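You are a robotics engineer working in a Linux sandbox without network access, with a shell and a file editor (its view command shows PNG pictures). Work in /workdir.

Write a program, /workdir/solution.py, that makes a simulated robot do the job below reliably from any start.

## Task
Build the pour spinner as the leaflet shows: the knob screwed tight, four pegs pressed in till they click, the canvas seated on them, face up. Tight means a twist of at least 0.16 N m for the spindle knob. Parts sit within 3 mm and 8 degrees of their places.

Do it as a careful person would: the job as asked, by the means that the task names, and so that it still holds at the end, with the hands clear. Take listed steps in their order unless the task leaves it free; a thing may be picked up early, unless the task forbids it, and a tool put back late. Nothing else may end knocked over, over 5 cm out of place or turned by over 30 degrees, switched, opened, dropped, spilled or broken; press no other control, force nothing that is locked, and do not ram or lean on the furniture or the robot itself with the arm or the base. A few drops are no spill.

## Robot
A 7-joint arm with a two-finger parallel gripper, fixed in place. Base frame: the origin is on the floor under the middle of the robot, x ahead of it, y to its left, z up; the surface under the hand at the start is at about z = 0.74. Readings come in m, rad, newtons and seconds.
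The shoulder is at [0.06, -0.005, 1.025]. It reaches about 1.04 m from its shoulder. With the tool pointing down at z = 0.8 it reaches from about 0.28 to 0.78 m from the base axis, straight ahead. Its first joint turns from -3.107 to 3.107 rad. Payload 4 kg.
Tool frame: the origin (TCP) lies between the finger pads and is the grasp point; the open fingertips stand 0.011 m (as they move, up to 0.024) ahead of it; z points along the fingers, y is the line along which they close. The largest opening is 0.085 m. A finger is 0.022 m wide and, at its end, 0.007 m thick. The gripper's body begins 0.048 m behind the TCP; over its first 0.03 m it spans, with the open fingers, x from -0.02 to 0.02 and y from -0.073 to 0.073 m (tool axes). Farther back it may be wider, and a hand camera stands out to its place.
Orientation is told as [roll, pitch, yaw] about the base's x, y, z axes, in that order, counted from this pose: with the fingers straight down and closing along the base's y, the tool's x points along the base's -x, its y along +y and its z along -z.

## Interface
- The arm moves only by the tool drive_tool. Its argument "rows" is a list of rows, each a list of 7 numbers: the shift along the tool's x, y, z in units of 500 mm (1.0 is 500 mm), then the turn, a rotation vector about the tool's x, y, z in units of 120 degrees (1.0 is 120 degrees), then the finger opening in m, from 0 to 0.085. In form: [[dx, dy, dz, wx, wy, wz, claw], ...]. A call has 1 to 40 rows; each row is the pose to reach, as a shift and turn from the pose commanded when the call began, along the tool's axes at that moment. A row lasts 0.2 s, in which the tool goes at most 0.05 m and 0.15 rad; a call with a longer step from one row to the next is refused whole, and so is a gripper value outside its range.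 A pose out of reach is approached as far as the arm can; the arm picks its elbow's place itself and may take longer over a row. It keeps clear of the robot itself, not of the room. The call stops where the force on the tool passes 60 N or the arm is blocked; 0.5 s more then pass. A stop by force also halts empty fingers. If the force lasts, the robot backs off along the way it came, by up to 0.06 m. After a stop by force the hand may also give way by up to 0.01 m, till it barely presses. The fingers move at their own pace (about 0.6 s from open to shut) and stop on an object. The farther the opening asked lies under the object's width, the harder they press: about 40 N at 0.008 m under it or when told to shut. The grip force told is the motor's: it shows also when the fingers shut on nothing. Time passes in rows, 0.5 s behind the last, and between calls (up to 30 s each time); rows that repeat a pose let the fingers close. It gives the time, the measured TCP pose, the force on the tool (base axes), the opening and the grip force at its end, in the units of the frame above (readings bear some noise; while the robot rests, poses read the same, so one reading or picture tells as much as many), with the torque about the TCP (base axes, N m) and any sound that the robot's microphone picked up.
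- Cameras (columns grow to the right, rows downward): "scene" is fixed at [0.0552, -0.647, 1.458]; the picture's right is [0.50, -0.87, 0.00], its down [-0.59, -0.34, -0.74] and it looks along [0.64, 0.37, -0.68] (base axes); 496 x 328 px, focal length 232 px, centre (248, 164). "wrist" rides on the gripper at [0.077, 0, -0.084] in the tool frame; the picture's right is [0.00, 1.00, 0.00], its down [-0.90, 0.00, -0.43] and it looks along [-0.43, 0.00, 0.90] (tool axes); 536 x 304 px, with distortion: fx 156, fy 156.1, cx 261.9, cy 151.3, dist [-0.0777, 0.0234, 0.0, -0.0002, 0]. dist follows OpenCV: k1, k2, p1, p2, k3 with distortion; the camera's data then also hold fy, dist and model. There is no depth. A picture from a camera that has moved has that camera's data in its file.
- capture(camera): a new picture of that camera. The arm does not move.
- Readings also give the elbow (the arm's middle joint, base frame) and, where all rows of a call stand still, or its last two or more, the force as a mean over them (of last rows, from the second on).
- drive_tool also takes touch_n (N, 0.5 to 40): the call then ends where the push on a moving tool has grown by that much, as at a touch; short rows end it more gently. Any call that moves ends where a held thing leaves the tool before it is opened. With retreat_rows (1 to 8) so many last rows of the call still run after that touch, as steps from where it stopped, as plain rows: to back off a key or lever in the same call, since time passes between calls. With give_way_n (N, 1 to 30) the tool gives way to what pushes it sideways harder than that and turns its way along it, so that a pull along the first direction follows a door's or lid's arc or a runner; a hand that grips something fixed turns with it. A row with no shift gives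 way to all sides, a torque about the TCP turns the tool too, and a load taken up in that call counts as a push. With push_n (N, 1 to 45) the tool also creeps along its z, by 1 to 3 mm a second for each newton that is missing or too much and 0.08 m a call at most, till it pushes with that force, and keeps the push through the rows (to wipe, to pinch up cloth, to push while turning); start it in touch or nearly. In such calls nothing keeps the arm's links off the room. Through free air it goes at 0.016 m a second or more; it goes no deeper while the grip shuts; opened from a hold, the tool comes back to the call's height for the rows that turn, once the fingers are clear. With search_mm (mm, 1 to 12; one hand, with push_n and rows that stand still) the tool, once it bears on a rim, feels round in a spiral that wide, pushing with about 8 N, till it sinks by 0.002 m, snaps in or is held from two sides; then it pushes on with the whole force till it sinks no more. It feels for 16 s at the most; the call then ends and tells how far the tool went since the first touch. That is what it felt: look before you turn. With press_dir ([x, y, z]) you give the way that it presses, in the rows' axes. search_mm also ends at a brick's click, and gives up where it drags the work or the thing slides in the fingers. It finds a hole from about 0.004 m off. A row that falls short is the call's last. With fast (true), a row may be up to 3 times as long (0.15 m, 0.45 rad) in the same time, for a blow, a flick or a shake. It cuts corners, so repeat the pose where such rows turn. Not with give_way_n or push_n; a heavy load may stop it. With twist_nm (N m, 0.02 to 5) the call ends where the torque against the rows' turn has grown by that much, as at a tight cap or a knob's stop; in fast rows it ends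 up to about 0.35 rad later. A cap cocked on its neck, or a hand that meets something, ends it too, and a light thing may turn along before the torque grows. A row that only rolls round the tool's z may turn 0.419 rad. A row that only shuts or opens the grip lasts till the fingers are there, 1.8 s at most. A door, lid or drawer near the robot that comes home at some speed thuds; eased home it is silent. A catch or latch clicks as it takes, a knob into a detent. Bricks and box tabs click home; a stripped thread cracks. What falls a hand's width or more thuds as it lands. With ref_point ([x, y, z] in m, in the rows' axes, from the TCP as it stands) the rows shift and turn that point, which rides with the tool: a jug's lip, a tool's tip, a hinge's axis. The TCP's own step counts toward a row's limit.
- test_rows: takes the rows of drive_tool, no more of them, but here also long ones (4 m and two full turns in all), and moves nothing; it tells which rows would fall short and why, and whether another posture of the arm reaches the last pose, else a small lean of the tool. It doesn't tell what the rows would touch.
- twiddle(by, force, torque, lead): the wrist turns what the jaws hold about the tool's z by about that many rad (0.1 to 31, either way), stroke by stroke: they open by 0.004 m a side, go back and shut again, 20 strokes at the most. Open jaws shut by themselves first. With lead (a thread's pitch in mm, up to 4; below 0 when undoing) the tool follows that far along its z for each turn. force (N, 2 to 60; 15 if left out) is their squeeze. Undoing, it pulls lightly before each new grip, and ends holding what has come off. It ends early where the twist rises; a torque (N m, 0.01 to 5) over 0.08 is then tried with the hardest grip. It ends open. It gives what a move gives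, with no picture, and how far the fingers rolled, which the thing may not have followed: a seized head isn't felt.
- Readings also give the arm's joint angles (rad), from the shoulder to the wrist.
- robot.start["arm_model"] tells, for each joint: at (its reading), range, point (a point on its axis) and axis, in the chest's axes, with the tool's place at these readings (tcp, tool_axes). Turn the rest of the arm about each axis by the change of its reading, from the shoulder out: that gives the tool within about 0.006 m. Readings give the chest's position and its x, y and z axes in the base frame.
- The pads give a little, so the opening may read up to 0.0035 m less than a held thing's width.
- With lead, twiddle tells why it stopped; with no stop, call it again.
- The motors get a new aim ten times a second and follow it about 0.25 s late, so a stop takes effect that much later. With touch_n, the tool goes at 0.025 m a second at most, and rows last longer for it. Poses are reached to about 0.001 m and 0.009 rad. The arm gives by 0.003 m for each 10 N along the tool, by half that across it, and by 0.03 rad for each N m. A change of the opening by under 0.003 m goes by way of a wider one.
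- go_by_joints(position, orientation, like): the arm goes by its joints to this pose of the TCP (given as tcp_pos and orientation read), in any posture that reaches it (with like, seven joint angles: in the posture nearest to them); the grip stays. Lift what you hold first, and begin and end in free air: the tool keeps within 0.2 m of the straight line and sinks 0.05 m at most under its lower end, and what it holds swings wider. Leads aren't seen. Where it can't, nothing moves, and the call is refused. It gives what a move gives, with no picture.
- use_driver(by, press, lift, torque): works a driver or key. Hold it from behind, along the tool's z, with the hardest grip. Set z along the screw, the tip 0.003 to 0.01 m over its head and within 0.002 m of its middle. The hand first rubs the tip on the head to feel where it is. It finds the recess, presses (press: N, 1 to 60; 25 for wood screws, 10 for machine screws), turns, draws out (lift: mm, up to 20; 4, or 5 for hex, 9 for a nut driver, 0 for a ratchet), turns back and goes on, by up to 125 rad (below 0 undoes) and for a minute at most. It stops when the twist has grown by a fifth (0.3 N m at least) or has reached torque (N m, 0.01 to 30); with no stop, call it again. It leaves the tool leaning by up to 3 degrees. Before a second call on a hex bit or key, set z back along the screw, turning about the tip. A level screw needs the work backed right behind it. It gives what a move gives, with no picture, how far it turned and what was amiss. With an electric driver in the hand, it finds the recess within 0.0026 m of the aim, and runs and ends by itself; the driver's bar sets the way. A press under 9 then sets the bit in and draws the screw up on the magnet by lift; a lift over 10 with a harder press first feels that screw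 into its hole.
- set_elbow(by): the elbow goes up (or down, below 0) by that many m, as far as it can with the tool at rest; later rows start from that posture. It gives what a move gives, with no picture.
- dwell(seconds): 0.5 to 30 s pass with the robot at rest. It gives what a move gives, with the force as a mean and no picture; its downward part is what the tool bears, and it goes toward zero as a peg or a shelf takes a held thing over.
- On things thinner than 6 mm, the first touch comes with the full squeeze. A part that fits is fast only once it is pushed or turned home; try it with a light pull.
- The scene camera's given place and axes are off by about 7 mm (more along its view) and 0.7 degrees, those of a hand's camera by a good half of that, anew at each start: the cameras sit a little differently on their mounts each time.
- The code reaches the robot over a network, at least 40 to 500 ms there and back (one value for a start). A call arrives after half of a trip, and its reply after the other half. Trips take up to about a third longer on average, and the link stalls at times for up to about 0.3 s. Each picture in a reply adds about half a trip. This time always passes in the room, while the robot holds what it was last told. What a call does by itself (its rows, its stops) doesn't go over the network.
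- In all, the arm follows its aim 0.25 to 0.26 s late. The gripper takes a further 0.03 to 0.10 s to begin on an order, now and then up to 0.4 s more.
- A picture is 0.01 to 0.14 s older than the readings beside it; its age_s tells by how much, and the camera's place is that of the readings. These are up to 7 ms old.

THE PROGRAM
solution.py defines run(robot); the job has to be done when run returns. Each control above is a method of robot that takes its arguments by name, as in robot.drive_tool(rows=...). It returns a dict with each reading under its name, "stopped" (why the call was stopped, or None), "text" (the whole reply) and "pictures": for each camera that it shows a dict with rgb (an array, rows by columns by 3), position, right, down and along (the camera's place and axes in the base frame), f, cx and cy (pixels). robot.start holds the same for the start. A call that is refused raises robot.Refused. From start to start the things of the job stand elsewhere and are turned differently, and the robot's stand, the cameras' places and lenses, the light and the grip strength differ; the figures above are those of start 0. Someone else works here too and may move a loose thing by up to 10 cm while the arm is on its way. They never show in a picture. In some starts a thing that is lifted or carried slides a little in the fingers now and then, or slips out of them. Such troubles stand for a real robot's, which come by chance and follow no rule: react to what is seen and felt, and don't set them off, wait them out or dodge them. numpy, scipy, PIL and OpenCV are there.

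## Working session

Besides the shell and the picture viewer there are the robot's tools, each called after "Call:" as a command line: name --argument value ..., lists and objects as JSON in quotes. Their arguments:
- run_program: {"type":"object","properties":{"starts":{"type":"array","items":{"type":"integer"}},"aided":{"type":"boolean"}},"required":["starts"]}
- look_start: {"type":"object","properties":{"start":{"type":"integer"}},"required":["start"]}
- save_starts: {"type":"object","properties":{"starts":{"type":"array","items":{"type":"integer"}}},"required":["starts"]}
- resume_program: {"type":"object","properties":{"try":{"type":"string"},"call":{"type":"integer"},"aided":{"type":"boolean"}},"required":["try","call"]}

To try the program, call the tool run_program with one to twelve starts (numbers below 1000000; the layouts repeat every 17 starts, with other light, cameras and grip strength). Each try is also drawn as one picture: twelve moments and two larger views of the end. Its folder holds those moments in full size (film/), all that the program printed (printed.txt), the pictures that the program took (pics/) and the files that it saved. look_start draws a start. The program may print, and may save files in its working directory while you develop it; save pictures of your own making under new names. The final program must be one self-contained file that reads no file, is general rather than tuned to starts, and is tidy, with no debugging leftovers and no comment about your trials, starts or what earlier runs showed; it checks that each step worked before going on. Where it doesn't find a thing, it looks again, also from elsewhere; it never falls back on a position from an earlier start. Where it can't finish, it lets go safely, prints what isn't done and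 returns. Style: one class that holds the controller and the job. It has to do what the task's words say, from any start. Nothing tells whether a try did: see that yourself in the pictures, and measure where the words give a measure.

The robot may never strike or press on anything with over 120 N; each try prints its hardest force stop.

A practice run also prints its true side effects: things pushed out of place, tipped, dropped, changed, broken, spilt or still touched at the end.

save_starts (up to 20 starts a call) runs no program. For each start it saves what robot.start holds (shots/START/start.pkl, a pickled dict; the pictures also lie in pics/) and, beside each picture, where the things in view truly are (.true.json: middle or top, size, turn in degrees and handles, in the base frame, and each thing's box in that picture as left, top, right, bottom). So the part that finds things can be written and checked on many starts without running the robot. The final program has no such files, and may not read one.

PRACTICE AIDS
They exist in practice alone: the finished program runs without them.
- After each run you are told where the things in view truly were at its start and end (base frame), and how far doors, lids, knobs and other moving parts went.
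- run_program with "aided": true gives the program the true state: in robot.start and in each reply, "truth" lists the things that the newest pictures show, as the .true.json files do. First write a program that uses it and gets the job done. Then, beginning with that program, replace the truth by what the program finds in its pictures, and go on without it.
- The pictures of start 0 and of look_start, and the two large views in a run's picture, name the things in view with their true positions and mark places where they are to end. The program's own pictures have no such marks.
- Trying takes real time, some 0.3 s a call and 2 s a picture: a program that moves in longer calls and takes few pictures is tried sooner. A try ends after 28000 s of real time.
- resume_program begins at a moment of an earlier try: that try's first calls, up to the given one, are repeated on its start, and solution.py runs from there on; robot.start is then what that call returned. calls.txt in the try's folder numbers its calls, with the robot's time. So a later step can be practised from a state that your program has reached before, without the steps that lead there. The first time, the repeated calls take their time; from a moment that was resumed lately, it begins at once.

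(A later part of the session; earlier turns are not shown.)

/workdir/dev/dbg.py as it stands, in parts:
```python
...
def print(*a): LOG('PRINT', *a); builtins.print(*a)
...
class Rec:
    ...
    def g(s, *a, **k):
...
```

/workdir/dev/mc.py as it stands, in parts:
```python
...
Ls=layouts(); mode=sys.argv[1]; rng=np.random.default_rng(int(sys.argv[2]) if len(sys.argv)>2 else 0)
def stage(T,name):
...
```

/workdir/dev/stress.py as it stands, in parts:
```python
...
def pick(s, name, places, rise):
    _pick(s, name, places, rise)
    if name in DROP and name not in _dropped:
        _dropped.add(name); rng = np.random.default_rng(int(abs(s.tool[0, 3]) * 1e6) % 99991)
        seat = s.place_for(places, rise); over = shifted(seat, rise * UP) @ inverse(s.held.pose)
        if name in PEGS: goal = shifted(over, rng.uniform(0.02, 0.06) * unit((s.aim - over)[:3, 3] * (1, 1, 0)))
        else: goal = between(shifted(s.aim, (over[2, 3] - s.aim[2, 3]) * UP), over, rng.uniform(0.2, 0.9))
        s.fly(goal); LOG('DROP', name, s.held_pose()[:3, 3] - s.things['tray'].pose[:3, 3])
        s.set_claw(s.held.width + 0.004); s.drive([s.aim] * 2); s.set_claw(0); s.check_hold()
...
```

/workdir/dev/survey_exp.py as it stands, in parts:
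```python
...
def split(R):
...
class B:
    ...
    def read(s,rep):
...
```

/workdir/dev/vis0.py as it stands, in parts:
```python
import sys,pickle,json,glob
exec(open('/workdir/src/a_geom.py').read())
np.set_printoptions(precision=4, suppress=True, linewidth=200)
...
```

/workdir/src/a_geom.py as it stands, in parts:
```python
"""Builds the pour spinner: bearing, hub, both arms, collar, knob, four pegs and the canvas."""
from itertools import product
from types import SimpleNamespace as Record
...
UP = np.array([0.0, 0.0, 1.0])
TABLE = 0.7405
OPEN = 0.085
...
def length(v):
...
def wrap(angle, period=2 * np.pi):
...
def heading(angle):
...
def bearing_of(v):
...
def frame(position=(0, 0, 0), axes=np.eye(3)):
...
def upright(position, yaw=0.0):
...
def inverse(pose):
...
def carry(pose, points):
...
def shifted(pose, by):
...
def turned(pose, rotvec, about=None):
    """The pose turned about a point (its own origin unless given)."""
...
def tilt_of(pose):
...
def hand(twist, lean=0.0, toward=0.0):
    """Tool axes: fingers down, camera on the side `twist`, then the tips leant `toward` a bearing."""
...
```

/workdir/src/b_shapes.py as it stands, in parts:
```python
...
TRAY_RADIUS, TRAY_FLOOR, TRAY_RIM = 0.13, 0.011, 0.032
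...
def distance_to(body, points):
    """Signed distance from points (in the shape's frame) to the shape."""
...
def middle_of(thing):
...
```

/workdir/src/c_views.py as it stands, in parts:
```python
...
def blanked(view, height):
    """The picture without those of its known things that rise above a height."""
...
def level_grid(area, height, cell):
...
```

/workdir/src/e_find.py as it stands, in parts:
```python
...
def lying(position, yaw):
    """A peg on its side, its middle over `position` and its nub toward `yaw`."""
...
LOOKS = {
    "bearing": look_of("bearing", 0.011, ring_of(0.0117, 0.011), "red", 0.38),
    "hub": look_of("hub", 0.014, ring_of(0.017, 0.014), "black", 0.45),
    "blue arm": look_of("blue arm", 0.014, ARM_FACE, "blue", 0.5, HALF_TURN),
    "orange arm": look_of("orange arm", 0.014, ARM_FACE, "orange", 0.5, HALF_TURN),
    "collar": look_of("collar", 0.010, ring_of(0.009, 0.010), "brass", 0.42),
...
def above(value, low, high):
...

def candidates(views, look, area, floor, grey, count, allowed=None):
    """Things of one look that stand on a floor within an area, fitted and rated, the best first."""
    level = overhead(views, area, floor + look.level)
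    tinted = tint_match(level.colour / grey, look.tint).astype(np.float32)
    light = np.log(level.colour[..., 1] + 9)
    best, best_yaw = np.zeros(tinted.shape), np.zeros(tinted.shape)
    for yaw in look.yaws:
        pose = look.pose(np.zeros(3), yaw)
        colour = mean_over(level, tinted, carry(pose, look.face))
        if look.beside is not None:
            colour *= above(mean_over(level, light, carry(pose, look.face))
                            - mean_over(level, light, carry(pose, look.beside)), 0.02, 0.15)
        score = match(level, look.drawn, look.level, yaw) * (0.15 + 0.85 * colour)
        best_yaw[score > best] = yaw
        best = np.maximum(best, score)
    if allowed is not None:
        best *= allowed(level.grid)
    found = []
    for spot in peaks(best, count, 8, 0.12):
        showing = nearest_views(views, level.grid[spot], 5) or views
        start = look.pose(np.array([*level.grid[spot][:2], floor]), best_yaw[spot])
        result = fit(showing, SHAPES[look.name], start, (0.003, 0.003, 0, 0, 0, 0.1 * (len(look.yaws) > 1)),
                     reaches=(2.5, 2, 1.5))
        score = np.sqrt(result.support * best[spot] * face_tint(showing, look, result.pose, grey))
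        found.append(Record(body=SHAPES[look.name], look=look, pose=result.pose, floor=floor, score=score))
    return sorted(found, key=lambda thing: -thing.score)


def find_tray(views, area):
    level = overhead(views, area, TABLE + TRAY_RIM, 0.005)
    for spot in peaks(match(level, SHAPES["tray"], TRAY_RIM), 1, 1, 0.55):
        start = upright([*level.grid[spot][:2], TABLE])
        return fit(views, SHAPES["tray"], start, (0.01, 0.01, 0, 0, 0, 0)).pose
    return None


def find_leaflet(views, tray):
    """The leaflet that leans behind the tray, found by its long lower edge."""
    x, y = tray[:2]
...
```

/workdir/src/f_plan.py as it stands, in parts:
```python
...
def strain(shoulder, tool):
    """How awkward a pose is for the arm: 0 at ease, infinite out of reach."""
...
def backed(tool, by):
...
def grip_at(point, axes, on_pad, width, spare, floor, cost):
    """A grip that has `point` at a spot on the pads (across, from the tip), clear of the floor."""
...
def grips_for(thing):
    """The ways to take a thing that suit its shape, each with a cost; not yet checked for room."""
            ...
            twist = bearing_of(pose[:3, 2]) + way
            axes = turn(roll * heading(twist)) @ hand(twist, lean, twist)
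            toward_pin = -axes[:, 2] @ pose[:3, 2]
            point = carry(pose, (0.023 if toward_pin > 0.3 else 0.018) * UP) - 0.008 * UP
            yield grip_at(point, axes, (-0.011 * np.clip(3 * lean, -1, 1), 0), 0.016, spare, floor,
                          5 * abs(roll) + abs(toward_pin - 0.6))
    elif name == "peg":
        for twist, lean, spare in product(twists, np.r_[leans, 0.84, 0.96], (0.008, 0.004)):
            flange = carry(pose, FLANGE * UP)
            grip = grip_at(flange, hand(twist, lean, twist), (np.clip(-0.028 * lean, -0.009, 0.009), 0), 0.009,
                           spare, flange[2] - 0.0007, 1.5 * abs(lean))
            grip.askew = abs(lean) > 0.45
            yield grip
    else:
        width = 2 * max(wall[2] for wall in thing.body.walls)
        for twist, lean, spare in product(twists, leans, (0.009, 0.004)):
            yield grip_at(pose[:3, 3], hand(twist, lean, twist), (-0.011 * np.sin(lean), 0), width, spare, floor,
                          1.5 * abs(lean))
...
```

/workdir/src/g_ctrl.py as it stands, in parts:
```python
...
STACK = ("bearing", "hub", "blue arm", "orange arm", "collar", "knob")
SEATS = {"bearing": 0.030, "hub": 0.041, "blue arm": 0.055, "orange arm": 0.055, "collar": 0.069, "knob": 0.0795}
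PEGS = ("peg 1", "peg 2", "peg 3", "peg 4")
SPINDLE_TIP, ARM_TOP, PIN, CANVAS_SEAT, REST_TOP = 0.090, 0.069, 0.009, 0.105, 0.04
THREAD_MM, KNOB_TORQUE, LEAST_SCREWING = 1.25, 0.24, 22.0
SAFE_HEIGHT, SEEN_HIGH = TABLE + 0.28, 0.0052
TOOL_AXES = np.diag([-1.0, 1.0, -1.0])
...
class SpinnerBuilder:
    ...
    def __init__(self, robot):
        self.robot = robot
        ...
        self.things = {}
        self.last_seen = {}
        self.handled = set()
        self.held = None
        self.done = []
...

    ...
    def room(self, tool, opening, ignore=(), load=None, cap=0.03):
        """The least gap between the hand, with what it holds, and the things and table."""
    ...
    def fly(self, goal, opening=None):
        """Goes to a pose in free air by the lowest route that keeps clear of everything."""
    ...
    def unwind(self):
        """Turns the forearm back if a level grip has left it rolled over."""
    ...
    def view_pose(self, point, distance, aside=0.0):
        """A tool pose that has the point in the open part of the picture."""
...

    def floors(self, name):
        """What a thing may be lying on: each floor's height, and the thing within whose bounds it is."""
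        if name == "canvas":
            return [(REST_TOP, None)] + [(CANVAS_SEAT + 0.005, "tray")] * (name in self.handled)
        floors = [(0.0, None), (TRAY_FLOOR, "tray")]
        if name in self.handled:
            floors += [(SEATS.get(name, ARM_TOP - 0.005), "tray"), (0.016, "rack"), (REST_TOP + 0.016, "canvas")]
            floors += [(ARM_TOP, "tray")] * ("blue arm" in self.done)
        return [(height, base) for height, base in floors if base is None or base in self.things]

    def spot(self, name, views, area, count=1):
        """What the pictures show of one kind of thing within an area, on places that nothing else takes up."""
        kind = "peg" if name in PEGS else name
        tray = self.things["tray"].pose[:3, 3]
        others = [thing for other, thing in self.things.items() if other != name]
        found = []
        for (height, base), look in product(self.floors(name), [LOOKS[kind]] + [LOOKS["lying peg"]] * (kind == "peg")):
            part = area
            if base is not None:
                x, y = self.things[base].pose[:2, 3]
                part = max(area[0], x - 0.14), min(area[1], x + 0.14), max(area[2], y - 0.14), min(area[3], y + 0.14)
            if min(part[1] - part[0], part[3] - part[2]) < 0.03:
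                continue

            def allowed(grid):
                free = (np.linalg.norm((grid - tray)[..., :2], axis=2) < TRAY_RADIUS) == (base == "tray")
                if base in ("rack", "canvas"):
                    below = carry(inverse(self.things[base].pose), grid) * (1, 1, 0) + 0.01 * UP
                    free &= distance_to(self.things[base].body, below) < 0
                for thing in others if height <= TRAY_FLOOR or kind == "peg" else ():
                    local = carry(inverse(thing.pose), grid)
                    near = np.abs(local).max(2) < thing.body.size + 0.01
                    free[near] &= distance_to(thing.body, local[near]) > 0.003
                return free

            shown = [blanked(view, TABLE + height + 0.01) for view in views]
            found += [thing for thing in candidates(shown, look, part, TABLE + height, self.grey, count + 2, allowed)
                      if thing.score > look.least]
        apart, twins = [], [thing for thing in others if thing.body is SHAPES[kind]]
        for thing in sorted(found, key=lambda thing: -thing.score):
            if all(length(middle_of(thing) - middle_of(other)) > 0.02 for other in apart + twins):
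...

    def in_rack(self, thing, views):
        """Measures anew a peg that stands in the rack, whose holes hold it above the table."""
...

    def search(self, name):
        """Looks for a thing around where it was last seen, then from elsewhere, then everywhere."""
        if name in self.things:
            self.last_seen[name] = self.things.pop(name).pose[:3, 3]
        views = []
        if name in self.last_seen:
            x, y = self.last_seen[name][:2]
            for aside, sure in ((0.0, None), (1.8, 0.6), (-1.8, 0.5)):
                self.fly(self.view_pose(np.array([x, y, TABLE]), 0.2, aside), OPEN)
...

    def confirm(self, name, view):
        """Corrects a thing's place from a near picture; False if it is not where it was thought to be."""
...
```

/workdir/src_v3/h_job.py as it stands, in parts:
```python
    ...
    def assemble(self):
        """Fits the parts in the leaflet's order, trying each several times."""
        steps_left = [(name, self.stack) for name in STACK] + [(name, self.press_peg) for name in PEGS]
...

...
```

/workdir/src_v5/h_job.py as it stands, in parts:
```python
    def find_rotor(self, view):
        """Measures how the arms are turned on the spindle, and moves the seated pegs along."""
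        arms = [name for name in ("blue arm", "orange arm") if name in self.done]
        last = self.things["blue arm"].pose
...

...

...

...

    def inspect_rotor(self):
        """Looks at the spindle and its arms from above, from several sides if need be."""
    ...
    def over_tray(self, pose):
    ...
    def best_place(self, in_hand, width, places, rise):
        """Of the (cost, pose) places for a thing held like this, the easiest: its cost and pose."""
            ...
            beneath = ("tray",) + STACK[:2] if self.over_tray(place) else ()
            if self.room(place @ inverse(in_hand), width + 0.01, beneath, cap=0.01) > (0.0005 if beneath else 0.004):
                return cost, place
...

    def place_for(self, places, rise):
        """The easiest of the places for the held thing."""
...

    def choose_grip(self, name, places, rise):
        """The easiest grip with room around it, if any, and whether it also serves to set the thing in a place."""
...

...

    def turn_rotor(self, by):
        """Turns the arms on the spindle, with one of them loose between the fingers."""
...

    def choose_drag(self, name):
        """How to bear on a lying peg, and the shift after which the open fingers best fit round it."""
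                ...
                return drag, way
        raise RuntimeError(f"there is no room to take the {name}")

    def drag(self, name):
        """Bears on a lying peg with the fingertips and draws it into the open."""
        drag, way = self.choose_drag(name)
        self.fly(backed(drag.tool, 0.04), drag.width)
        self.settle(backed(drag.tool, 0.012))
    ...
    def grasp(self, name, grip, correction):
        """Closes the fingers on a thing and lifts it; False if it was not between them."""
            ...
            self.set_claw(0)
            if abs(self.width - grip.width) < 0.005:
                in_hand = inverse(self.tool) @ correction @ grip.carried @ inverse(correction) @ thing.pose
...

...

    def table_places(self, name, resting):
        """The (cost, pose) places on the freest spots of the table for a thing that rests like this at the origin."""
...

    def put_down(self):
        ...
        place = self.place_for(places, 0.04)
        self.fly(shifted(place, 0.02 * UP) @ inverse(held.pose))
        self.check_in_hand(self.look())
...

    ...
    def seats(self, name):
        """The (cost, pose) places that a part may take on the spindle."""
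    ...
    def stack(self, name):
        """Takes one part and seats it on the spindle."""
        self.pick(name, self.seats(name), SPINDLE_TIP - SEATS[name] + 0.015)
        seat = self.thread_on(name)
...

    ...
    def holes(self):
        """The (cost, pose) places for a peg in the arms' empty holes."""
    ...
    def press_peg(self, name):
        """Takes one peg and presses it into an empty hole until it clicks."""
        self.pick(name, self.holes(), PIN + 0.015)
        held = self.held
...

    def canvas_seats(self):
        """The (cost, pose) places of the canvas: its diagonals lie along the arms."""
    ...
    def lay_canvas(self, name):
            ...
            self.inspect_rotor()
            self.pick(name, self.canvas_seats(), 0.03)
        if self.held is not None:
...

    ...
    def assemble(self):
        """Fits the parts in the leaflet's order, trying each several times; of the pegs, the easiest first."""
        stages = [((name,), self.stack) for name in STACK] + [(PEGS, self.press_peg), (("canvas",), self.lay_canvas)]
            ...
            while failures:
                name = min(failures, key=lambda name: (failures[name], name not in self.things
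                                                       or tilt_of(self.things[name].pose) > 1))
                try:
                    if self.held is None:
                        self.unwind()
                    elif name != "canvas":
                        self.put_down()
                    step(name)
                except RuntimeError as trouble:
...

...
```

View /workdir/v/a.png

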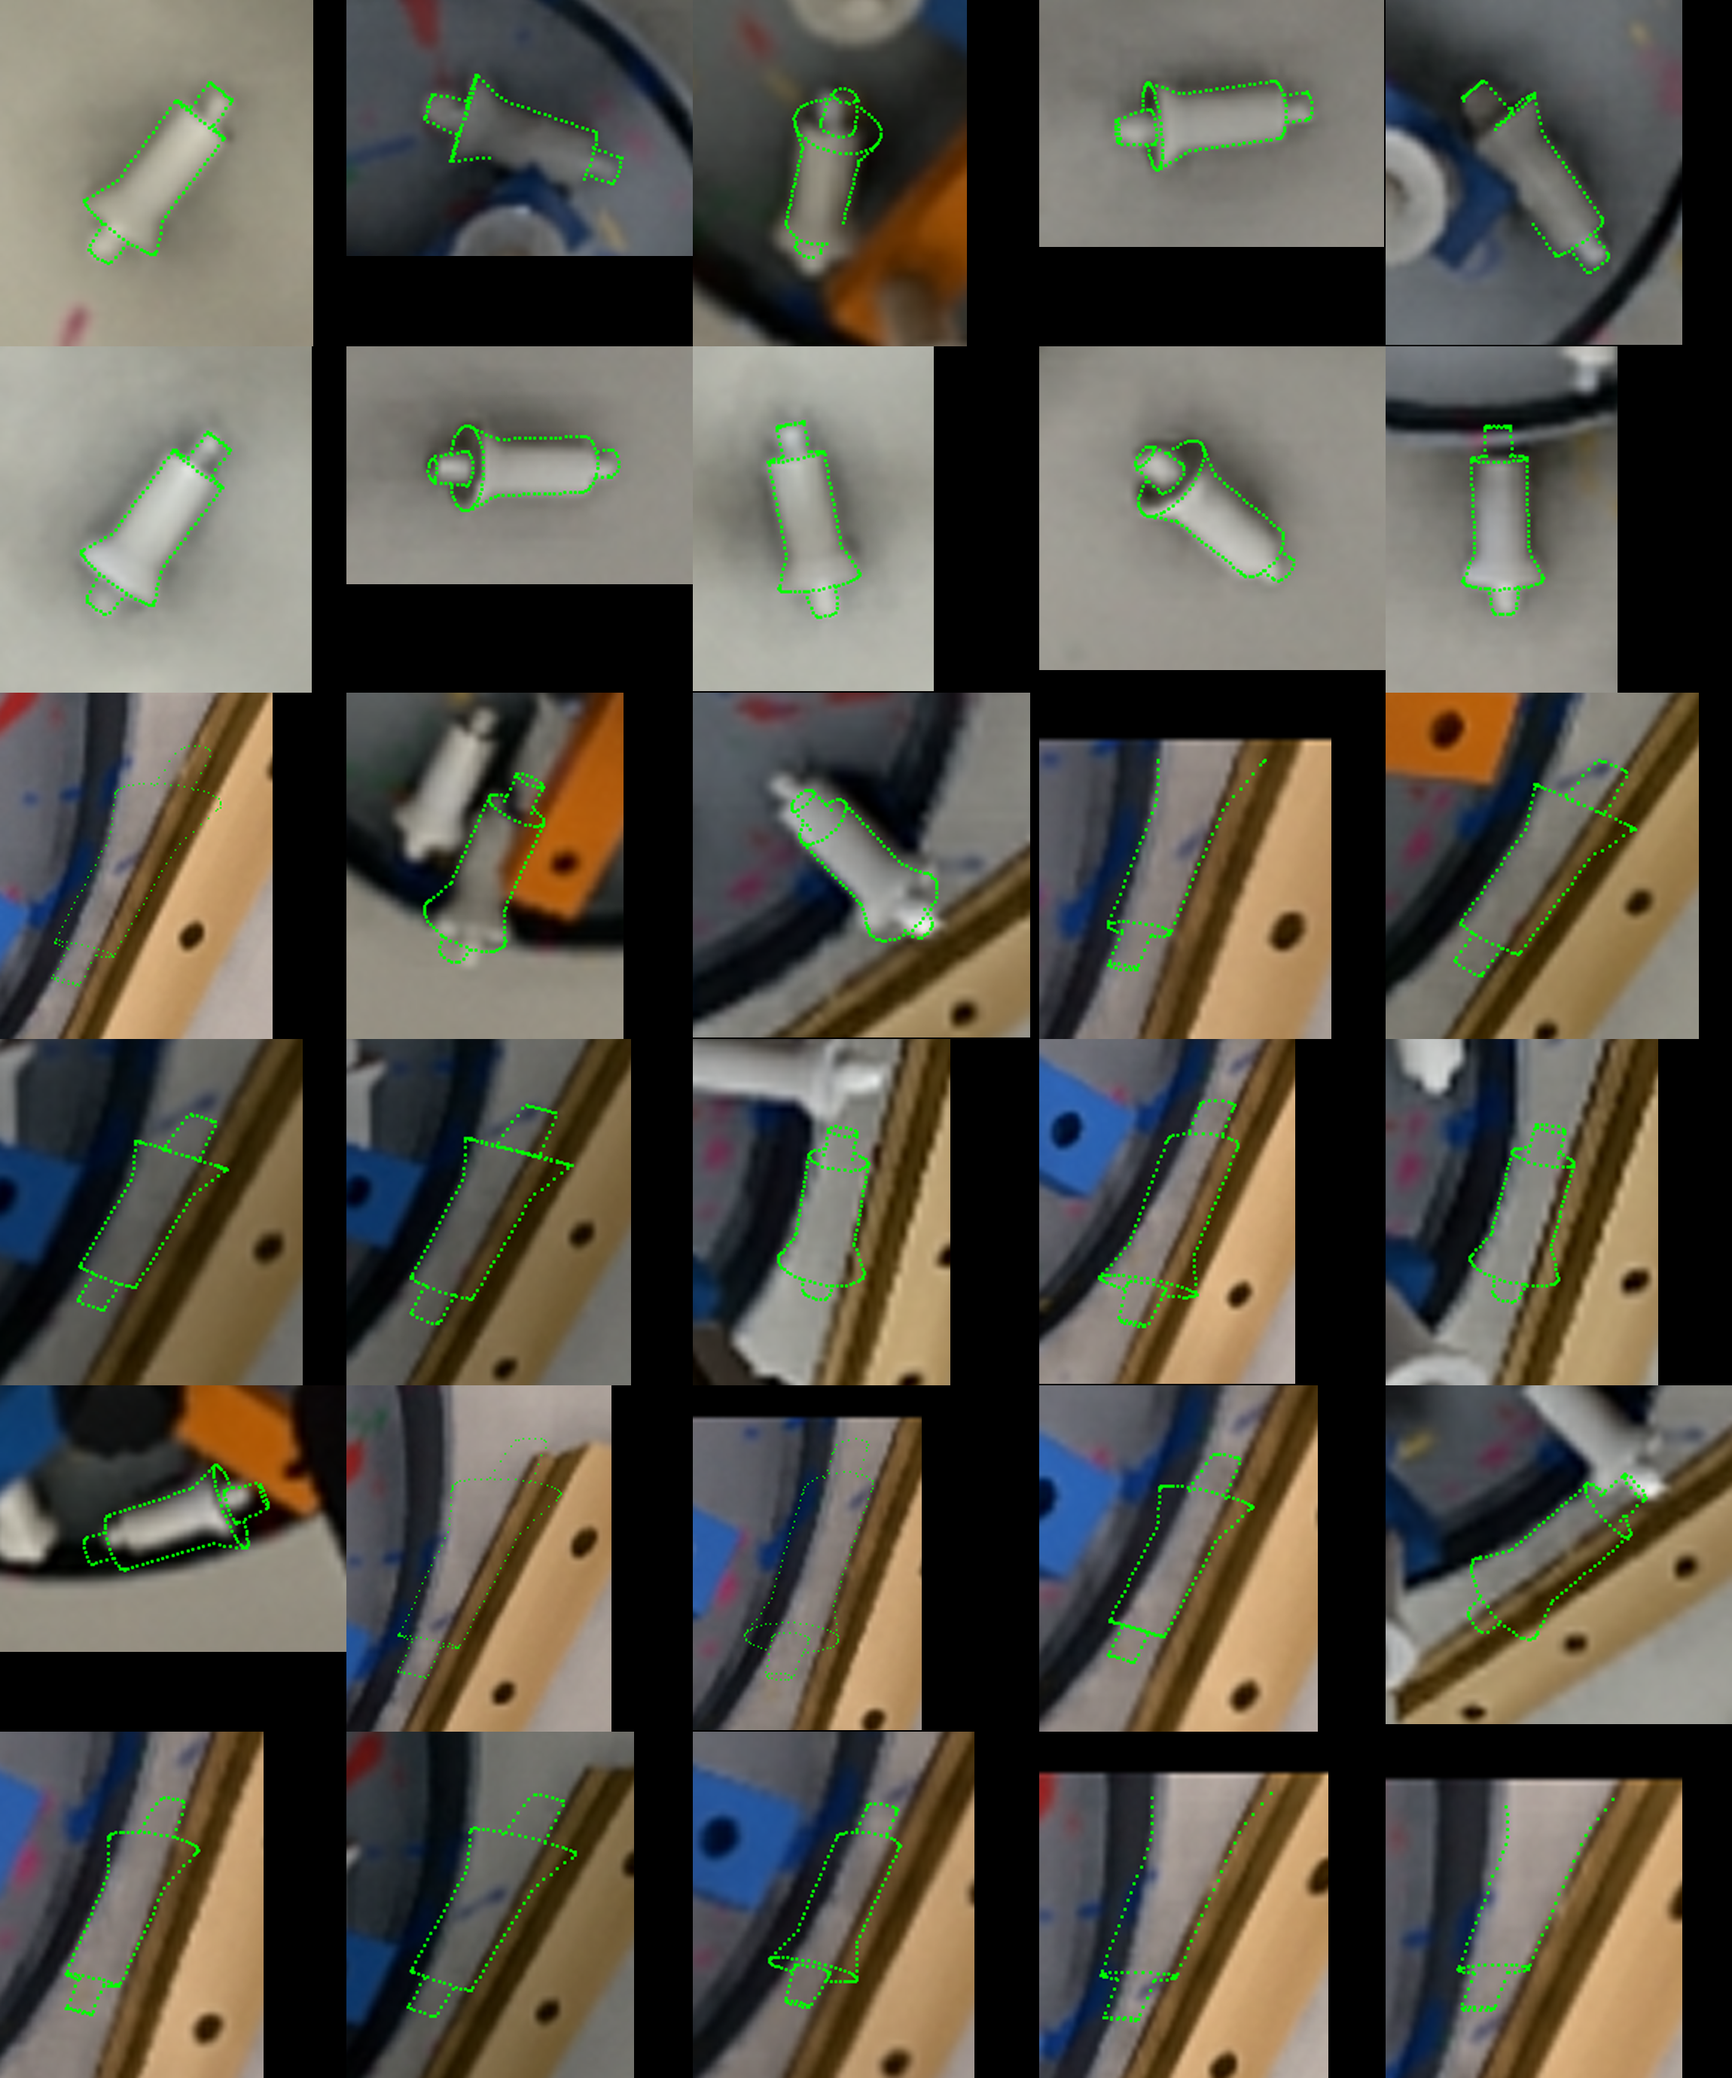

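```bash
cd /workdir && cat > dev/ed.py <<'EOF'
def sub(f,a,b,n=1):
    s=open('/workdir/src/'+f).read(); assert s.count(a)==n,(f,a,s.count(a)); open('/workdir/src/'+f,'w').write(s.replace(a,b))
def between_(f,a,b,new):
    s=open('/workdir/src/'+f).read(); i=s.index(a); j=s.index(b,i); open('/workdir/src/'+f,'w').write(s[:i]+new+s[j:])
EOF
python - <<'EOF'
exec(open('/workdir/dev/ed.py').read())
sub('g_ctrl.py','''PEGS = ("peg 1"''','''ARMS = STACK[2:4]
PEGS = ("peg 1"''')
sub('g_ctrl.py','''        self.last_seen = {}
''','''        self.last_seen = {}
        self.tried = []
''')
between_('g_ctrl.py','    def floors(self, name):','    def in_rack(','''    def floors(self, name):
        """What a thing may be lying on: each floor's height, and the thing that bears it."""
        if name == "canvas":
            return [(REST_TOP, None)] + [(CANVAS_SEAT + 0.005, "tray")] * (name in self.handled)
        floors = [(0.0, None), (TRAY_FLOOR, "tray")]
        if name in self.handled:
            arms = [arm for arm in ARMS if arm in self.done]
            floors += [(0.016, "rack"), (REST_TOP + 0.016, "canvas")] + [(ARM_TOP, arm) for arm in arms]
            floors += [(SEATS[name], "tray")] if name in STACK else [(ARM_TOP - 0.005, arm) for arm in arms]
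        return [(height, base) for height, base in floors if base is None or base in self.things]

    def vacant(self, name, height, base, grid):
        """The points of a level grid at which a thing on that floor may be."""
        in_tray = np.linalg.norm((grid - self.things["tray"].pose[:3, 3])[..., :2], axis=2) < TRAY_RADIUS
        if base in (None, "tray"):
            free = in_tray == (base == "tray")
        else:
            below = carry(inverse(self.things[base].pose), grid) * (1, 1, 0) + 0.01 * UP
            free = distance_to(self.things[base].body, below) < 0
        for other, thing in self.things.items():
            if other != name and (height <= TRAY_FLOOR or name in PEGS):
                local = carry(inverse(thing.pose), grid)
                near = np.abs(local).max(2) < thing.body.size + 0.01
                free[near] &= distance_to(thing.body, local[near]) > 0.003
        return free

    def spot(self, name, views, area, count=1):
        """What the pictures show of one kind of thing within an area; places tried in vain count for less."""
        looks, found = [LOOKS["peg"], LOOKS["lying peg"]] if name in PEGS else [LOOKS[name]], []
        for (height, base), look in product(self.floors(name), looks):
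            part = area
            if base is not None:
                x, y = self.things[base].pose[:2, 3]
                part = max(area[0], x - 0.14), min(area[1], x + 0.14), max(area[2], y - 0.14), min(area[3], y + 0.14)
            if min(part[1] - part[0], part[3] - part[2]) > 0.03:
                shown = [blanked(view, TABLE + height + 0.01) for view in views]
                found += candidates(shown, look, part, TABLE + height, self.grey, count + 2,
                                    partial(self.vacant, name, height, base))
        for thing in found:
            thing.score -= 0.04 * sum(length(middle_of(thing) - place) < 0.01 for place in self.tried)
        apart = []
        twins = [thing for other, thing in self.things.items() if other != name and {other, name} <= set(PEGS)]
        for thing in sorted(found, key=lambda thing: -thing.score):
            if all(length(middle_of(thing) - middle_of(other)) > 0.02 for other in apart + twins):
                apart.append(thing)
        return [self.in_rack(thing, views) for thing in apart[:count]]

''')
sub('a_geom.py','from itertools import product','from functools import partial\nfrom itertools import product')
sub('e_find.py','''count, allowed=None):
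    """Things of one look that stand on a floor within an area, fitted and rated, the best first."""''','''count, allowed):
    """Things of one look that stand on a floor within an area, fitted and rated."""''')
sub('e_find.py','''    if allowed is not None:
        best *= allowed(level.grid)
''','''    best *= allowed(level.grid)
''')
sub('e_find.py','''    return sorted(found, key=lambda thing: -thing.score)''','''    return [thing for thing in found if thing.score > look.least]''')
sub('g_ctrl.py','''            self.last_seen[name] = self.things.pop(name).pose[:3, 3]
        views = []''','''            self.last_seen[name] = middle_of(self.things.pop(name))
            self.tried.append(self.last_seen[name])
        views = []''')
sub('g_ctrl.py','((0.0, None), (1.8, 0.6), (-1.8, 0.5))','((0.0, None), (1.8, 0.55), (-1.8, 0.46))')

# handling
sub('h_job.py','arms = [name for name in ("blue arm", "orange arm") if name in self.done]','arms = [name for name in ARMS if name in self.done]')
between_('h_job.py','    def choose_grip(','    def turn_rotor(','''    def choose_grip(self, name, places, rise, margin):
        """The easiest grip with a margin of room, if any, and whether it also serves to set the thing in a place."""
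        thing, rated = self.things[name], []
        for grip in grips_for(thing):
            grip.poses = (grip.tool, grip.entry, backed(grip.entry, 0.03), backed(grip.entry, 0.06),
                          shifted(grip.tool, 0.035 * UP))
            grip.cost += max(strain(self.shoulder, grip.poses[k]) for k in (0, 3, 4))
            rated += [grip] if grip.cost < np.inf else []
        direct, indirect, tried = (np.inf, None), (np.inf, None), 0
        for grip in sorted(rated, key=lambda grip: grip.cost):
            if grip.cost > min(direct[0], indirect[0] + 6) or tried > 60:
                break
            gap = self.room(grip.tool, grip.width, (name,), cap=0.012)
            for pose in grip.poses:
                gap = min(gap, self.room(pose, grip.opening, (name,), cap=0.012)) if gap > margin else gap
            if gap > margin:
                tried += 1
                cost = grip.cost + 2 * above(gap, 0.008, 0.001)
                onward = self.best_place(inverse(grip.tool) @ grip.carried @ thing.pose, grip.width, places, rise)[0]
                onward += np.inf if name == "knob" and tilt_of(-grip.tool) > 0.02 or grip.askew else 0
                direct = min(direct, (cost + onward, grip), key=lambda entry: entry[0])
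                indirect = min(indirect, (cost, grip), key=lambda entry: entry[0])
        return direct[1] or indirect[1], direct[1] is not None

    def pick(self, name, places, rise):
        """Takes a thing up so that it can go to one of the places, setting it down between if need be."""
        misses, margin = 0, 0.003
        for _ in range(12):
            if name not in self.things:
                self.search(name)
            thing = self.things[name]
            planned, is_lying = thing.pose, thing.look is LOOKS["lying peg"]
            wanted = self.resting_places(name, thing) if is_lying else places(), 0.04 if is_lying else rise
            grip, direct = self.choose_grip(name, *wanted, margin if self.over_tray(planned) else TIGHT)
            if grip is None or misses == 2:
                misses, margin = 0, margin if self.make_room(name) else TIGHT
                self.search(name)
                continue
            if name == "canvas":
                self.fly(self.view_pose(carry(planned, (-0.02, 0.02, 0.016)), 0.11), OPEN)
            else:
                self.fly(backed(grip.entry, 0.06), grip.opening)
            if not self.confirm(name, self.look()):
                self.search(name)
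            elif not self.grasp(name, grip, thing.pose @ inverse(planned)):
                misses += 1
            elif direct and not is_lying:
                return
            else:
                self.put_down()
        raise RuntimeError(f"the {name} could not be taken up")

    def make_room(self, name):
        """Turns the arms away from a thing under them, or draws a lying peg into the open; False if neither helps."""
        thing = self.things[name]
        if "blue arm" in self.done and name != "canvas" and self.over_tray(thing.pose):
            self.inspect_rotor()
            spot = carry(inverse(self.things["blue arm"].pose), middle_of(thing))
            by = wrap(bearing_of(spot) - np.pi / 4, np.pi / 2)
            if abs(by) > 0.2:
                self.turn_rotor(by)
                return True
        drag = self.choose_drag(name) if thing.look is LOOKS["lying peg"] else None
        if drag is not None:
            self.drag(*drag)
        return drag is not None

''')
sub('h_job.py','''        raise RuntimeError(f"there is no room to take the {name}")

    def drag(self, name):
        """Bears on a lying peg with the fingertips and draws it into the open."""
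        drag, way = self.choose_drag(name)
''','''        return None

    def drag(self, drag, way):
        """Bears on a lying peg with the fingertips and draws it into the open."""
''')
sub('h_job.py','self.pick(name, self.seats(name), SPINDLE','self.pick(name, partial(self.seats, name), SPINDLE')
sub('h_job.py','self.pick(name, self.holes(), PIN','self.pick(name, self.holes, PIN')
sub('h_job.py','self.pick(name, self.canvas_seats(), 0.03)','self.pick(name, self.canvas_seats, 0.03)')
sub('h_job.py','> (0.0005 if beneath else 0.004)','> (TIGHT if beneath else 0.004)')
sub('g_ctrl.py','SAFE_HEIGHT, SEEN_HIGH = TABLE + 0.28, 0.0052','SAFE_HEIGHT, SEEN_HIGH, TIGHT = TABLE + 0.28, 0.0045, 0.0005')
between_('h_job.py','    def table_places(','        self.fly(shifted(place, 0.02 * UP)','''    def resting_places(self, name, thing):
        """The (cost, pose) places on the freest spots of the table for a thing, upright if it can be.

        A lying peg may also be laid down again, turned so that a slanting grip can then stand it up.
        """
        tray = self.things["tray"].pose[:3, 3]
        grid = level_grid((tray[0] - 0.27, tray[0] - 0.04, tray[1] - 0.1, tray[1] + 0.45), TABLE, 0.03).reshape(-1, 3)
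        gaps = np.min([distance_to(other.body, carry(inverse(other.pose), grid + 0.008 * UP))
                       for other in self.things.values() if other is not thing], axis=0)
        costs = 8 * above(gaps - (0.09 if name in ARMS else 0.03), 0.07, 0.0) + np.linalg.norm(grid - tray, axis=1)
        spots = [(costs[k], grid[k], yaw) for k in np.argsort(costs)[:8] for yaw in np.arange(12) * np.pi / 6]
        places = [(cost, upright(spot, yaw)) for cost, spot, yaw in spots]
        if thing.look is LOOKS["lying peg"]:
            for cost, spot, yaw in spots:
                slanting = frame(spot + 0.025 * UP, hand(yaw, -0.6, yaw))
                cost += min(strain(self.shoulder, slanting), 4) + 4 * (self.room(slanting, 0.032, (name,)) < 0.005)
                places.append((cost + 3, lying(spot, yaw)))
        return places

    def put_down(self):
        """Sets the held thing on a free spot of the table."""
        held = self.held
        place = self.place_for(self.resting_places(held.name, held.thing), 0.04)
''')
sub('h_job.py','''                name = min(failures, key=lambda name: (failures[name], name not in self.things
                                                       or tilt_of(self.things[name].pose) > 1))
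                try:
                    if self.held is None:
                        self.unwind()
                    elif name != "canvas":
                        self.put_down()
''','''                name = min(failures, key=lambda name: (failures[name] // 2, name not in self.handled,
                                                       name not in self.things))
                try:
                    if self.held is None:
                        self.unwind()
                    elif name != "canvas":
                        kept = self.held.name
                        self.put_down()
                        self.search(kept)
''')
sub('h_job.py','trying each several times; of the pegs, the easiest first.','trying each several times.')
sub('h_job.py','if abs(self.width - grip.width) < 0.005:','if -0.005 < self.width - grip.width < 0.003:')
sub('f_plan.py','FLANGE * UP)\n            grip = grip_at(flange, hand(twist, lean, twist), (np.clip(-0.028 * lean, -0.009, 0.009), 0), 0.009,','FLANGE * UP)\n            grip = grip_at(flange, hand(twist, lean, twist), (np.clip(-0.028 * lean, -0.009, 0.009), 0), 0.009,')
EOF
grep -h 'grasp True' runs/02[78]*/log.txt | awk '{printf "%.3f\n",$4}' | sort | uniq -c | tr '\n' ';'; grep -n "yawerr\|'canvas'" /dev/null; grep -h -B3 'grasp True' runs/027*/log.txt | grep -c canvas
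```

```text
     20 0.009;     93 0.010;      8 0.011;      6 0.012;     32 0.015;     37 0.016;      1 0.019;      3 0.020;     40 0.022;     12 0.025;      8 0.026;      5 0.032;     13 0.033;     17 0.034;      7 0.035;      3 0.049;      4 0.050;      4 0.051;     10 0.052;      3 0.055;0
```

```bash
cd /workdir && python - <<'EOF'
exec(open('/workdir/dev/ed.py').read())
sub('h_job.py','''            wanted = self.resting_places(name, thing) if is_lying else places(), 0.04 if is_lying else rise
            grip, direct = self.choose_grip(name, *wanted, margin''','''            goals = self.resting_places(name, thing) if is_lying else places()
            grip, direct = self.choose_grip(name, goals, rise, margin''')
sub('h_job.py','if -0.005 < self.width - grip.width < 0.003:','if -0.005 < self.width - grip.width < max(0.003, 0.15 * grip.width):')
s=open('dev/stress.py').read().replace('s.place_for(places, rise)','s.place_for(places(), rise)'); open('dev/stress.py','w').write(s)
EOF
cat dev/mc.py | head -50; cat > dev/mc4.py <<'EOF'
exec(open('/workdir/dev/mc.py').read().split('import collections')[0])
for n,T in Ls.items():
    name='peg %d'%rng.integers(1,5); b=stage(T,name); t=b.things[name]; tray=T['tray'][:3,3]
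    for _ in range(999):
        r=rng.uniform(0.03,0.115); a=rng.uniform(0,7); yaw=rng.uniform(0,7)
        P=lying(tray+r*heading(a)+TRAY_FLOOR*UP,yaw); pts=carry(P,t.body.points); rr=np.linalg.norm((pts-tray)[:,:2],axis=1)
        if rr.max()<0.1265 and rr.min()>0.022 and (n%2 or rr.max()>0.124): break
    t.pose=P; t.look=LOOKS['lying peg']; t.floor=TABLE+TRAY_FLOOR
    seq=[]
    def turn_rotor(by):
        seq.append(f'turn {by:.2f}')
        for k in b.done[2:]: b.things[k].pose=turned(b.things[k].pose,by*UP,tray)
    def drag(d,way): t.pose=shifted(t.pose,0.6*way); seq.append(f'drag lean {np.degrees(tilt_of(-d.tool)):.0f} r{length((middle_of(t)-tray)[:2]):.3f}')
    b.turn_rotor=turn_rotor; b.inspect_rotor=lambda:0; b.drag=drag; t0=time.time(); margin=0.003
    for _ in range(10):
        goals=b.resting_places(name,t); g,direct=b.choose_grip(name,goals,0.024,margin)
        if g is None:
            if not b.make_room(name): seq.append('TIGHT'); margin=TIGHT
            continue
        c,place=b.best_place(inverse(g.tool)@t.pose,g.width,goals,0.04)
        seq.append(f'lean {np.degrees(tilt_of(-g.tool)):.0f} open {g.opening:.3f} cost {g.cost:.1f}+{c:.1f} '+('NOPLACE' if place is None else 'STAND' if tilt_of(place)<0.5 else 'lay'))
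        if place is None or tilt_of(place)<0.5: break
        t.pose=place; t.floor=TABLE
    print(n,f'r {r:.3f} rel yaw {np.degrees(wrap(yaw-a,np.pi)):.0f}',seq,f'{time.time()-t0:.0f}s',flush=True)
EOF
(python dev/mc4.py peg 1 > /tmp/m1.txt 2>&1 & python dev/mc4.py peg 2 > /tmp/m2.txt 2>&1; wait); cat /tmp/m1.txt /tmp/m2.txt | tr -d "'" | cut -c1-250
```

```text
exec(open('/workdir/dev/lib.py').read()); exec(open('/workdir/dev/layouts.py').read())
Ls=layouts(); mode=sys.argv[1]; rng=np.random.default_rng(int(sys.argv[2]) if len(sys.argv)>2 else 0)
def stage(T,name):
    T=dict(T); b=builder(dict(things=T)); tray=T['tray'][:3,3]
    order=list(STACK)+sorted(PEGS,key=lambda p:(p==name and mode!='nom',tilt_of(T[p])))+['canvas']
    for n in order[:order.index(name)]:
        if n in STACK: b.things[n].pose=upright(tray+SEATS[n]*UP,np.pi/2*(n=='blue arm'))
        else: b.things[n].pose=b.holes()[0][1]
        b.done.append(n)
    return b
def plan(b,name):
    t=b.things[name]
    if t.look is LOOKS['lying peg']: places,rise=b.table_places(name,np.eye(4)),0.024
    elif name in STACK: places,rise=b.seats(name),SPINDLE_TIP-SEATS[name]+0.015
    elif name in PEGS: places,rise=b.holes(),0.024
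    else: places,rise=b.canvas_seats(),0.03
    try:
        g,d=b.choose_grip(name,places,rise); return 'NONE' if g is None else 'direct' if d else 'indirect',g
    except RuntimeError: return 'NONE',None
import collections
stats=collections.Counter(); bad=[]
for n,T in Ls.items():
    names={'nom':list(STACK)+list(PEGS)+['canvas'],'peg':list(PEGS)*3,'stack':list(STACK)*2,'canvas':['canvas']*4}[mode]
    for name in names:
        b=stage(T,name); t=b.things[name]
        if mode!='nom':
            for _ in range(200):
                d=rng.uniform(0.04,0.1)*heading(rng.uniform(0,7))
                P=lying(np.array([*middle_of(t)[:2],TABLE])+d,rng.uniform(0,7)) if name in PEGS else shifted(t.pose,d)
                if name=='canvas': P=shifted(t.pose,0.4*d); break
                pts=carry(P,t.body.points)
                if min(distance_to(o.body,carry(inverse(o.pose),pts)).min() for k,o in b.things.items() if k!=name)>0.002 and length((P-T['tray'])[:2,3])>0.13: break
            t.pose=P
            if name in PEGS: t.look=LOOKS['lying peg']
        t0=time.time(); r,g=plan(b,name); dt=time.time()-t0
        stats[r]+=1
        if r=='NONE' or mode=='nom' and (r!='direct' or tilt_of(t.pose)>1 or g.opening-g.width<0.01 or dt>4) or dt>12:
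            print(n,name,r,t.pose[:3,3].round(3),'R',round(length((middle_of(t)-b.shoulder)[:2]),2),g and f'lean {np.degrees(tilt_of(-g.tool)):.0f} open {g.opening:.3f} cost {g.cost:.2f}',f'{dt:.1f}s',flush=True)
        if r=='NONE': bad.append((name,dict(things={k:o.pose for k,o in b.things.items()},done=b.done)))
print(mode,stats); pickle.dump(bad,open(f'/tmp/bad_{mode}.pkl','wb'))
0 r 0.097 rel yaw 10 [lean 10 open 0.032 cost 0.7+3.2 lay, lean 30 open 0.032 cost 0.0+3.0 STAND] 27s
1 r 0.075 rel yaw -33 [turn 0.26, lean 24 open 0.032 cost 1.4+0.3 STAND] 4s
2 r 0.098 rel yaw 6 [turn -0.49, lean 30 open 0.032 cost 0.1+0.4 STAND] 3s
3 r 0.100 rel yaw -68 [turn -0.28, drag lean 23 r0.089, drag lean 15 r0.079, drag lean 15 r0.089, drag lean 15 r0.079, drag lean 15 r0.089, drag lean 15 r0.079, drag lean 15 r0.089, drag lean 15 r0.079, drag lean 15 r0.089] 38s
4 r 0.106 rel yaw -62 [turn 0.58, drag lean 0 r0.088, lean 17 open 0.032 cost 1.6+3.4 lay, lean 40 open 0.032 cost 0.1+0.3 STAND] 20s
5 r 0.075 rel yaw 28 [lean 33 open 0.026 cost 2.8+3.2 lay, lean 40 open 0.032 cost 0.1+0.7 STAND] 9s
6 r 0.104 rel yaw 48 [turn 0.33, lean 42 open 0.026 cost 1.8+0.2 STAND] 3s
7 r 0.071 rel yaw 8 [lean 0 open 0.026 cost 0.9+3.3 lay, lean 30 open 0.032 cost 0.1+3.2 lay, lean 30 open 0.032 cost 0.0+1.4 STAND] 28s
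8 r 0.097 rel yaw -12 [lean 10 open 0.032 cost 0.7+3.2 lay, lean 30 open 0.032 cost 0.0+0.8 STAND] 12s
9 r 0.061 rel yaw 36 [turn -0.28, lean 51 open 0.026 cost 2.3+0.2 STAND] 2s
10 r 0.098 rel yaw 3 [lean 30 open 0.032 cost 0.1+1.2 STAND] 7s
11 r 0.076 rel yaw -17 [turn 0.45, lean 30 open 0.026 cost 1.1+0.2 STAND] 3s
12 r 0.098 rel yaw 20 [turn 0.45, lean 30 open 0.032 cost 0.2+0.4 STAND] 4s
13 r 0.058 rel yaw -56 [turn -0.55, drag lean 0 r0.072, turn -0.25, drag lean 0 r0.070, turn -0.30, drag lean 0 r0.064, turn -0.30, drag lean 0 r0.085, drag lean 0 r0.075, turn -0.26] 28s
14 r 0.099 rel yaw 23 [turn 0.31, drag lean 0 r0.088, lean 10 open 0.032 cost 0.7+3.3 lay, lean 40 open 0.032 cost 0.2+0.3 STAND] 16s
15 r 0.089 rel yaw 38 [lean 40 open 0.026 cost 1.6+3.3 lay, lean 30 open 0.032 cost 0.0+1.7 STAND] 13s
16 r 0.103 rel yaw -43 [lean 51 open 0.032 cost 1.8+0.2 STAND] 2s
0 r 0.100 rel yaw -31 [turn 0.27, lean 20 open 0.032 cost 0.9+3.5 lay, lean 40 open 0.032 cost 0.8+1.6 STAND] 24s
1 r 0.068 rel yaw 59 [lean 61 open 0.032 cost 3.9+3.8 lay, lean 30 open 0.032 cost 0.0+0.2 STAND] 4s
2 r 0.098 rel yaw -25 [lean 10 open 0.026 cost 1.1+3.2 lay, lean 30 open 0.032 cost 0.0+0.4 STAND] 3s
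3 r 0.066 rel yaw 10 [turn -0.55, drag lean 0 r0.072, turn -0.29, drag lean 15 r0.074, turn -0.29, lean 17 open 0.032 cost 1.8+3.2 lay, lean 30 open 0.032 cost 0.0+0.2 STAND] 12s
4 r 0.098 rel yaw 30 [lean 40 open 0.032 cost 0.2+0.3 STAND] 2s
5 r 0.048 rel yaw 23 [turn -0.55, lean 42 open 0.026 cost 2.9+3.2 lay, lean 40 open 0.032 cost 0.1+0.7 STAND] 9s
6 r 0.107 rel yaw -66 [drag lean 15 r0.089, lean 33 open 0.026 cost 2.7+3.4 lay, lean 40 open 0.032 cost 0.1+0.2 STAND] 14s
7 r 0.061 rel yaw -9 [turn -0.33, lean 61 open 0.026 cost 2.3+0.2 STAND] 4s
8 r 0.106 rel yaw 56 [drag lean 0 r0.089, lean 17 open 0.032 cost 1.6+3.2 lay, lean 30 open 0.032 cost 0.0+0.8 STAND] 17s
9 r 0.086 rel yaw -51 [turn 0.35, lean 10 open 0.026 cost 0.7+3.2 lay, lean 40 open 0.032 cost 0.4+0.8 STAND] 12s
10 r 0.109 rel yaw -69 [turn -0.49, drag lean 0 r0.090, lean 20 open 0.026 cost 0.7+1.4 STAND] 11s
11 r 0.043 rel yaw -64 [turn -0.30, drag lean 17 r0.062, drag lean 0 r0.067, turn -0.51, lean 42 open 0.032 cost 1.4+0.2 STAND] 20s
12 r 0.110 rel yaw -79 [drag lean 0 r0.095, turn -0.23, lean 10 open 0.026 cost 0.7+3.4 lay, lean 30 open 0.032 cost 0.1+0.4 STAND] 12s
13 r 0.061 rel yaw 16 [turn -0.56, drag lean 23 r0.070, turn 0.30, lean 10 open 0.026 cost 1.3+3.3 lay, lean 30 open 0.032 cost 0.1+3.2 lay, lean 30 open 0.032 cost 0.0+0.8 STAND] 24s
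14 r 0.098 rel yaw -7 [lean 0 open 0.032 cost 0.6+3.3 lay, lean 40 open 0.032 cost 0.1+0.3 STAND] 8s
15 r 0.060 rel yaw -39 [turn 0.26, drag lean 0 r0.061, turn -0.35, drag lean 15 r0.068, turn -0.31, drag lean 0 r0.089, lean 0 open 0.032 cost 0.5+3.2 lay, lean 40 open 0.032 cost 0.4+0.8 STAND] 22s
16 r 0.110 rel yaw 70 [turn 0.54, drag lean 15 r0.090, drag lean 0 r0.080, turn 0.29, lean 17 open 0.026 cost 2.4+3.2 lay, lean 30 open 0.032 cost 0.0+0.2 STAND] 22s
```

```bash
cd /workdir && python - <<'EOF'
exec(open('/workdir/dev/ed.py').read())
sub('h_job.py','''        for _ in range(12):
            if name not in self.things:''','''        for attempt in range(14):
            if name not in self.things:''')
sub('h_job.py','margin if self.make_room(name) else TIGHT','margin if self.make_room(name) and attempt < 5 else TIGHT')
EOF
(echo "DROP = PEGS + ('bearing', 'hub', 'collar')"; cat dev/stress.py) > /tmp/tail.py; dev/mk /tmp/tail.py; python -m pyflakes solution.py 2>/dev/null | head; python dev/t_find.py 2>&1 | tail -5 | cut -c1-200
```

```text
1814 solution.py
 worst true [  0.79 108.     0.82] [  0.79 113.     1.06] [  0.79 115.     0.37] 
 best false
rack 17 2.9s maxerr 1.7 
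 worst true [  0.64 114.     1.25] [  0.73 106.     0.68] [  0.74 108.     0.76] 
 best false [  0.51 102.    -0.1   -0.18] [  0.47 113.     0.03  -0.19] [  0.46 110.    -0.07  -0.19]
```

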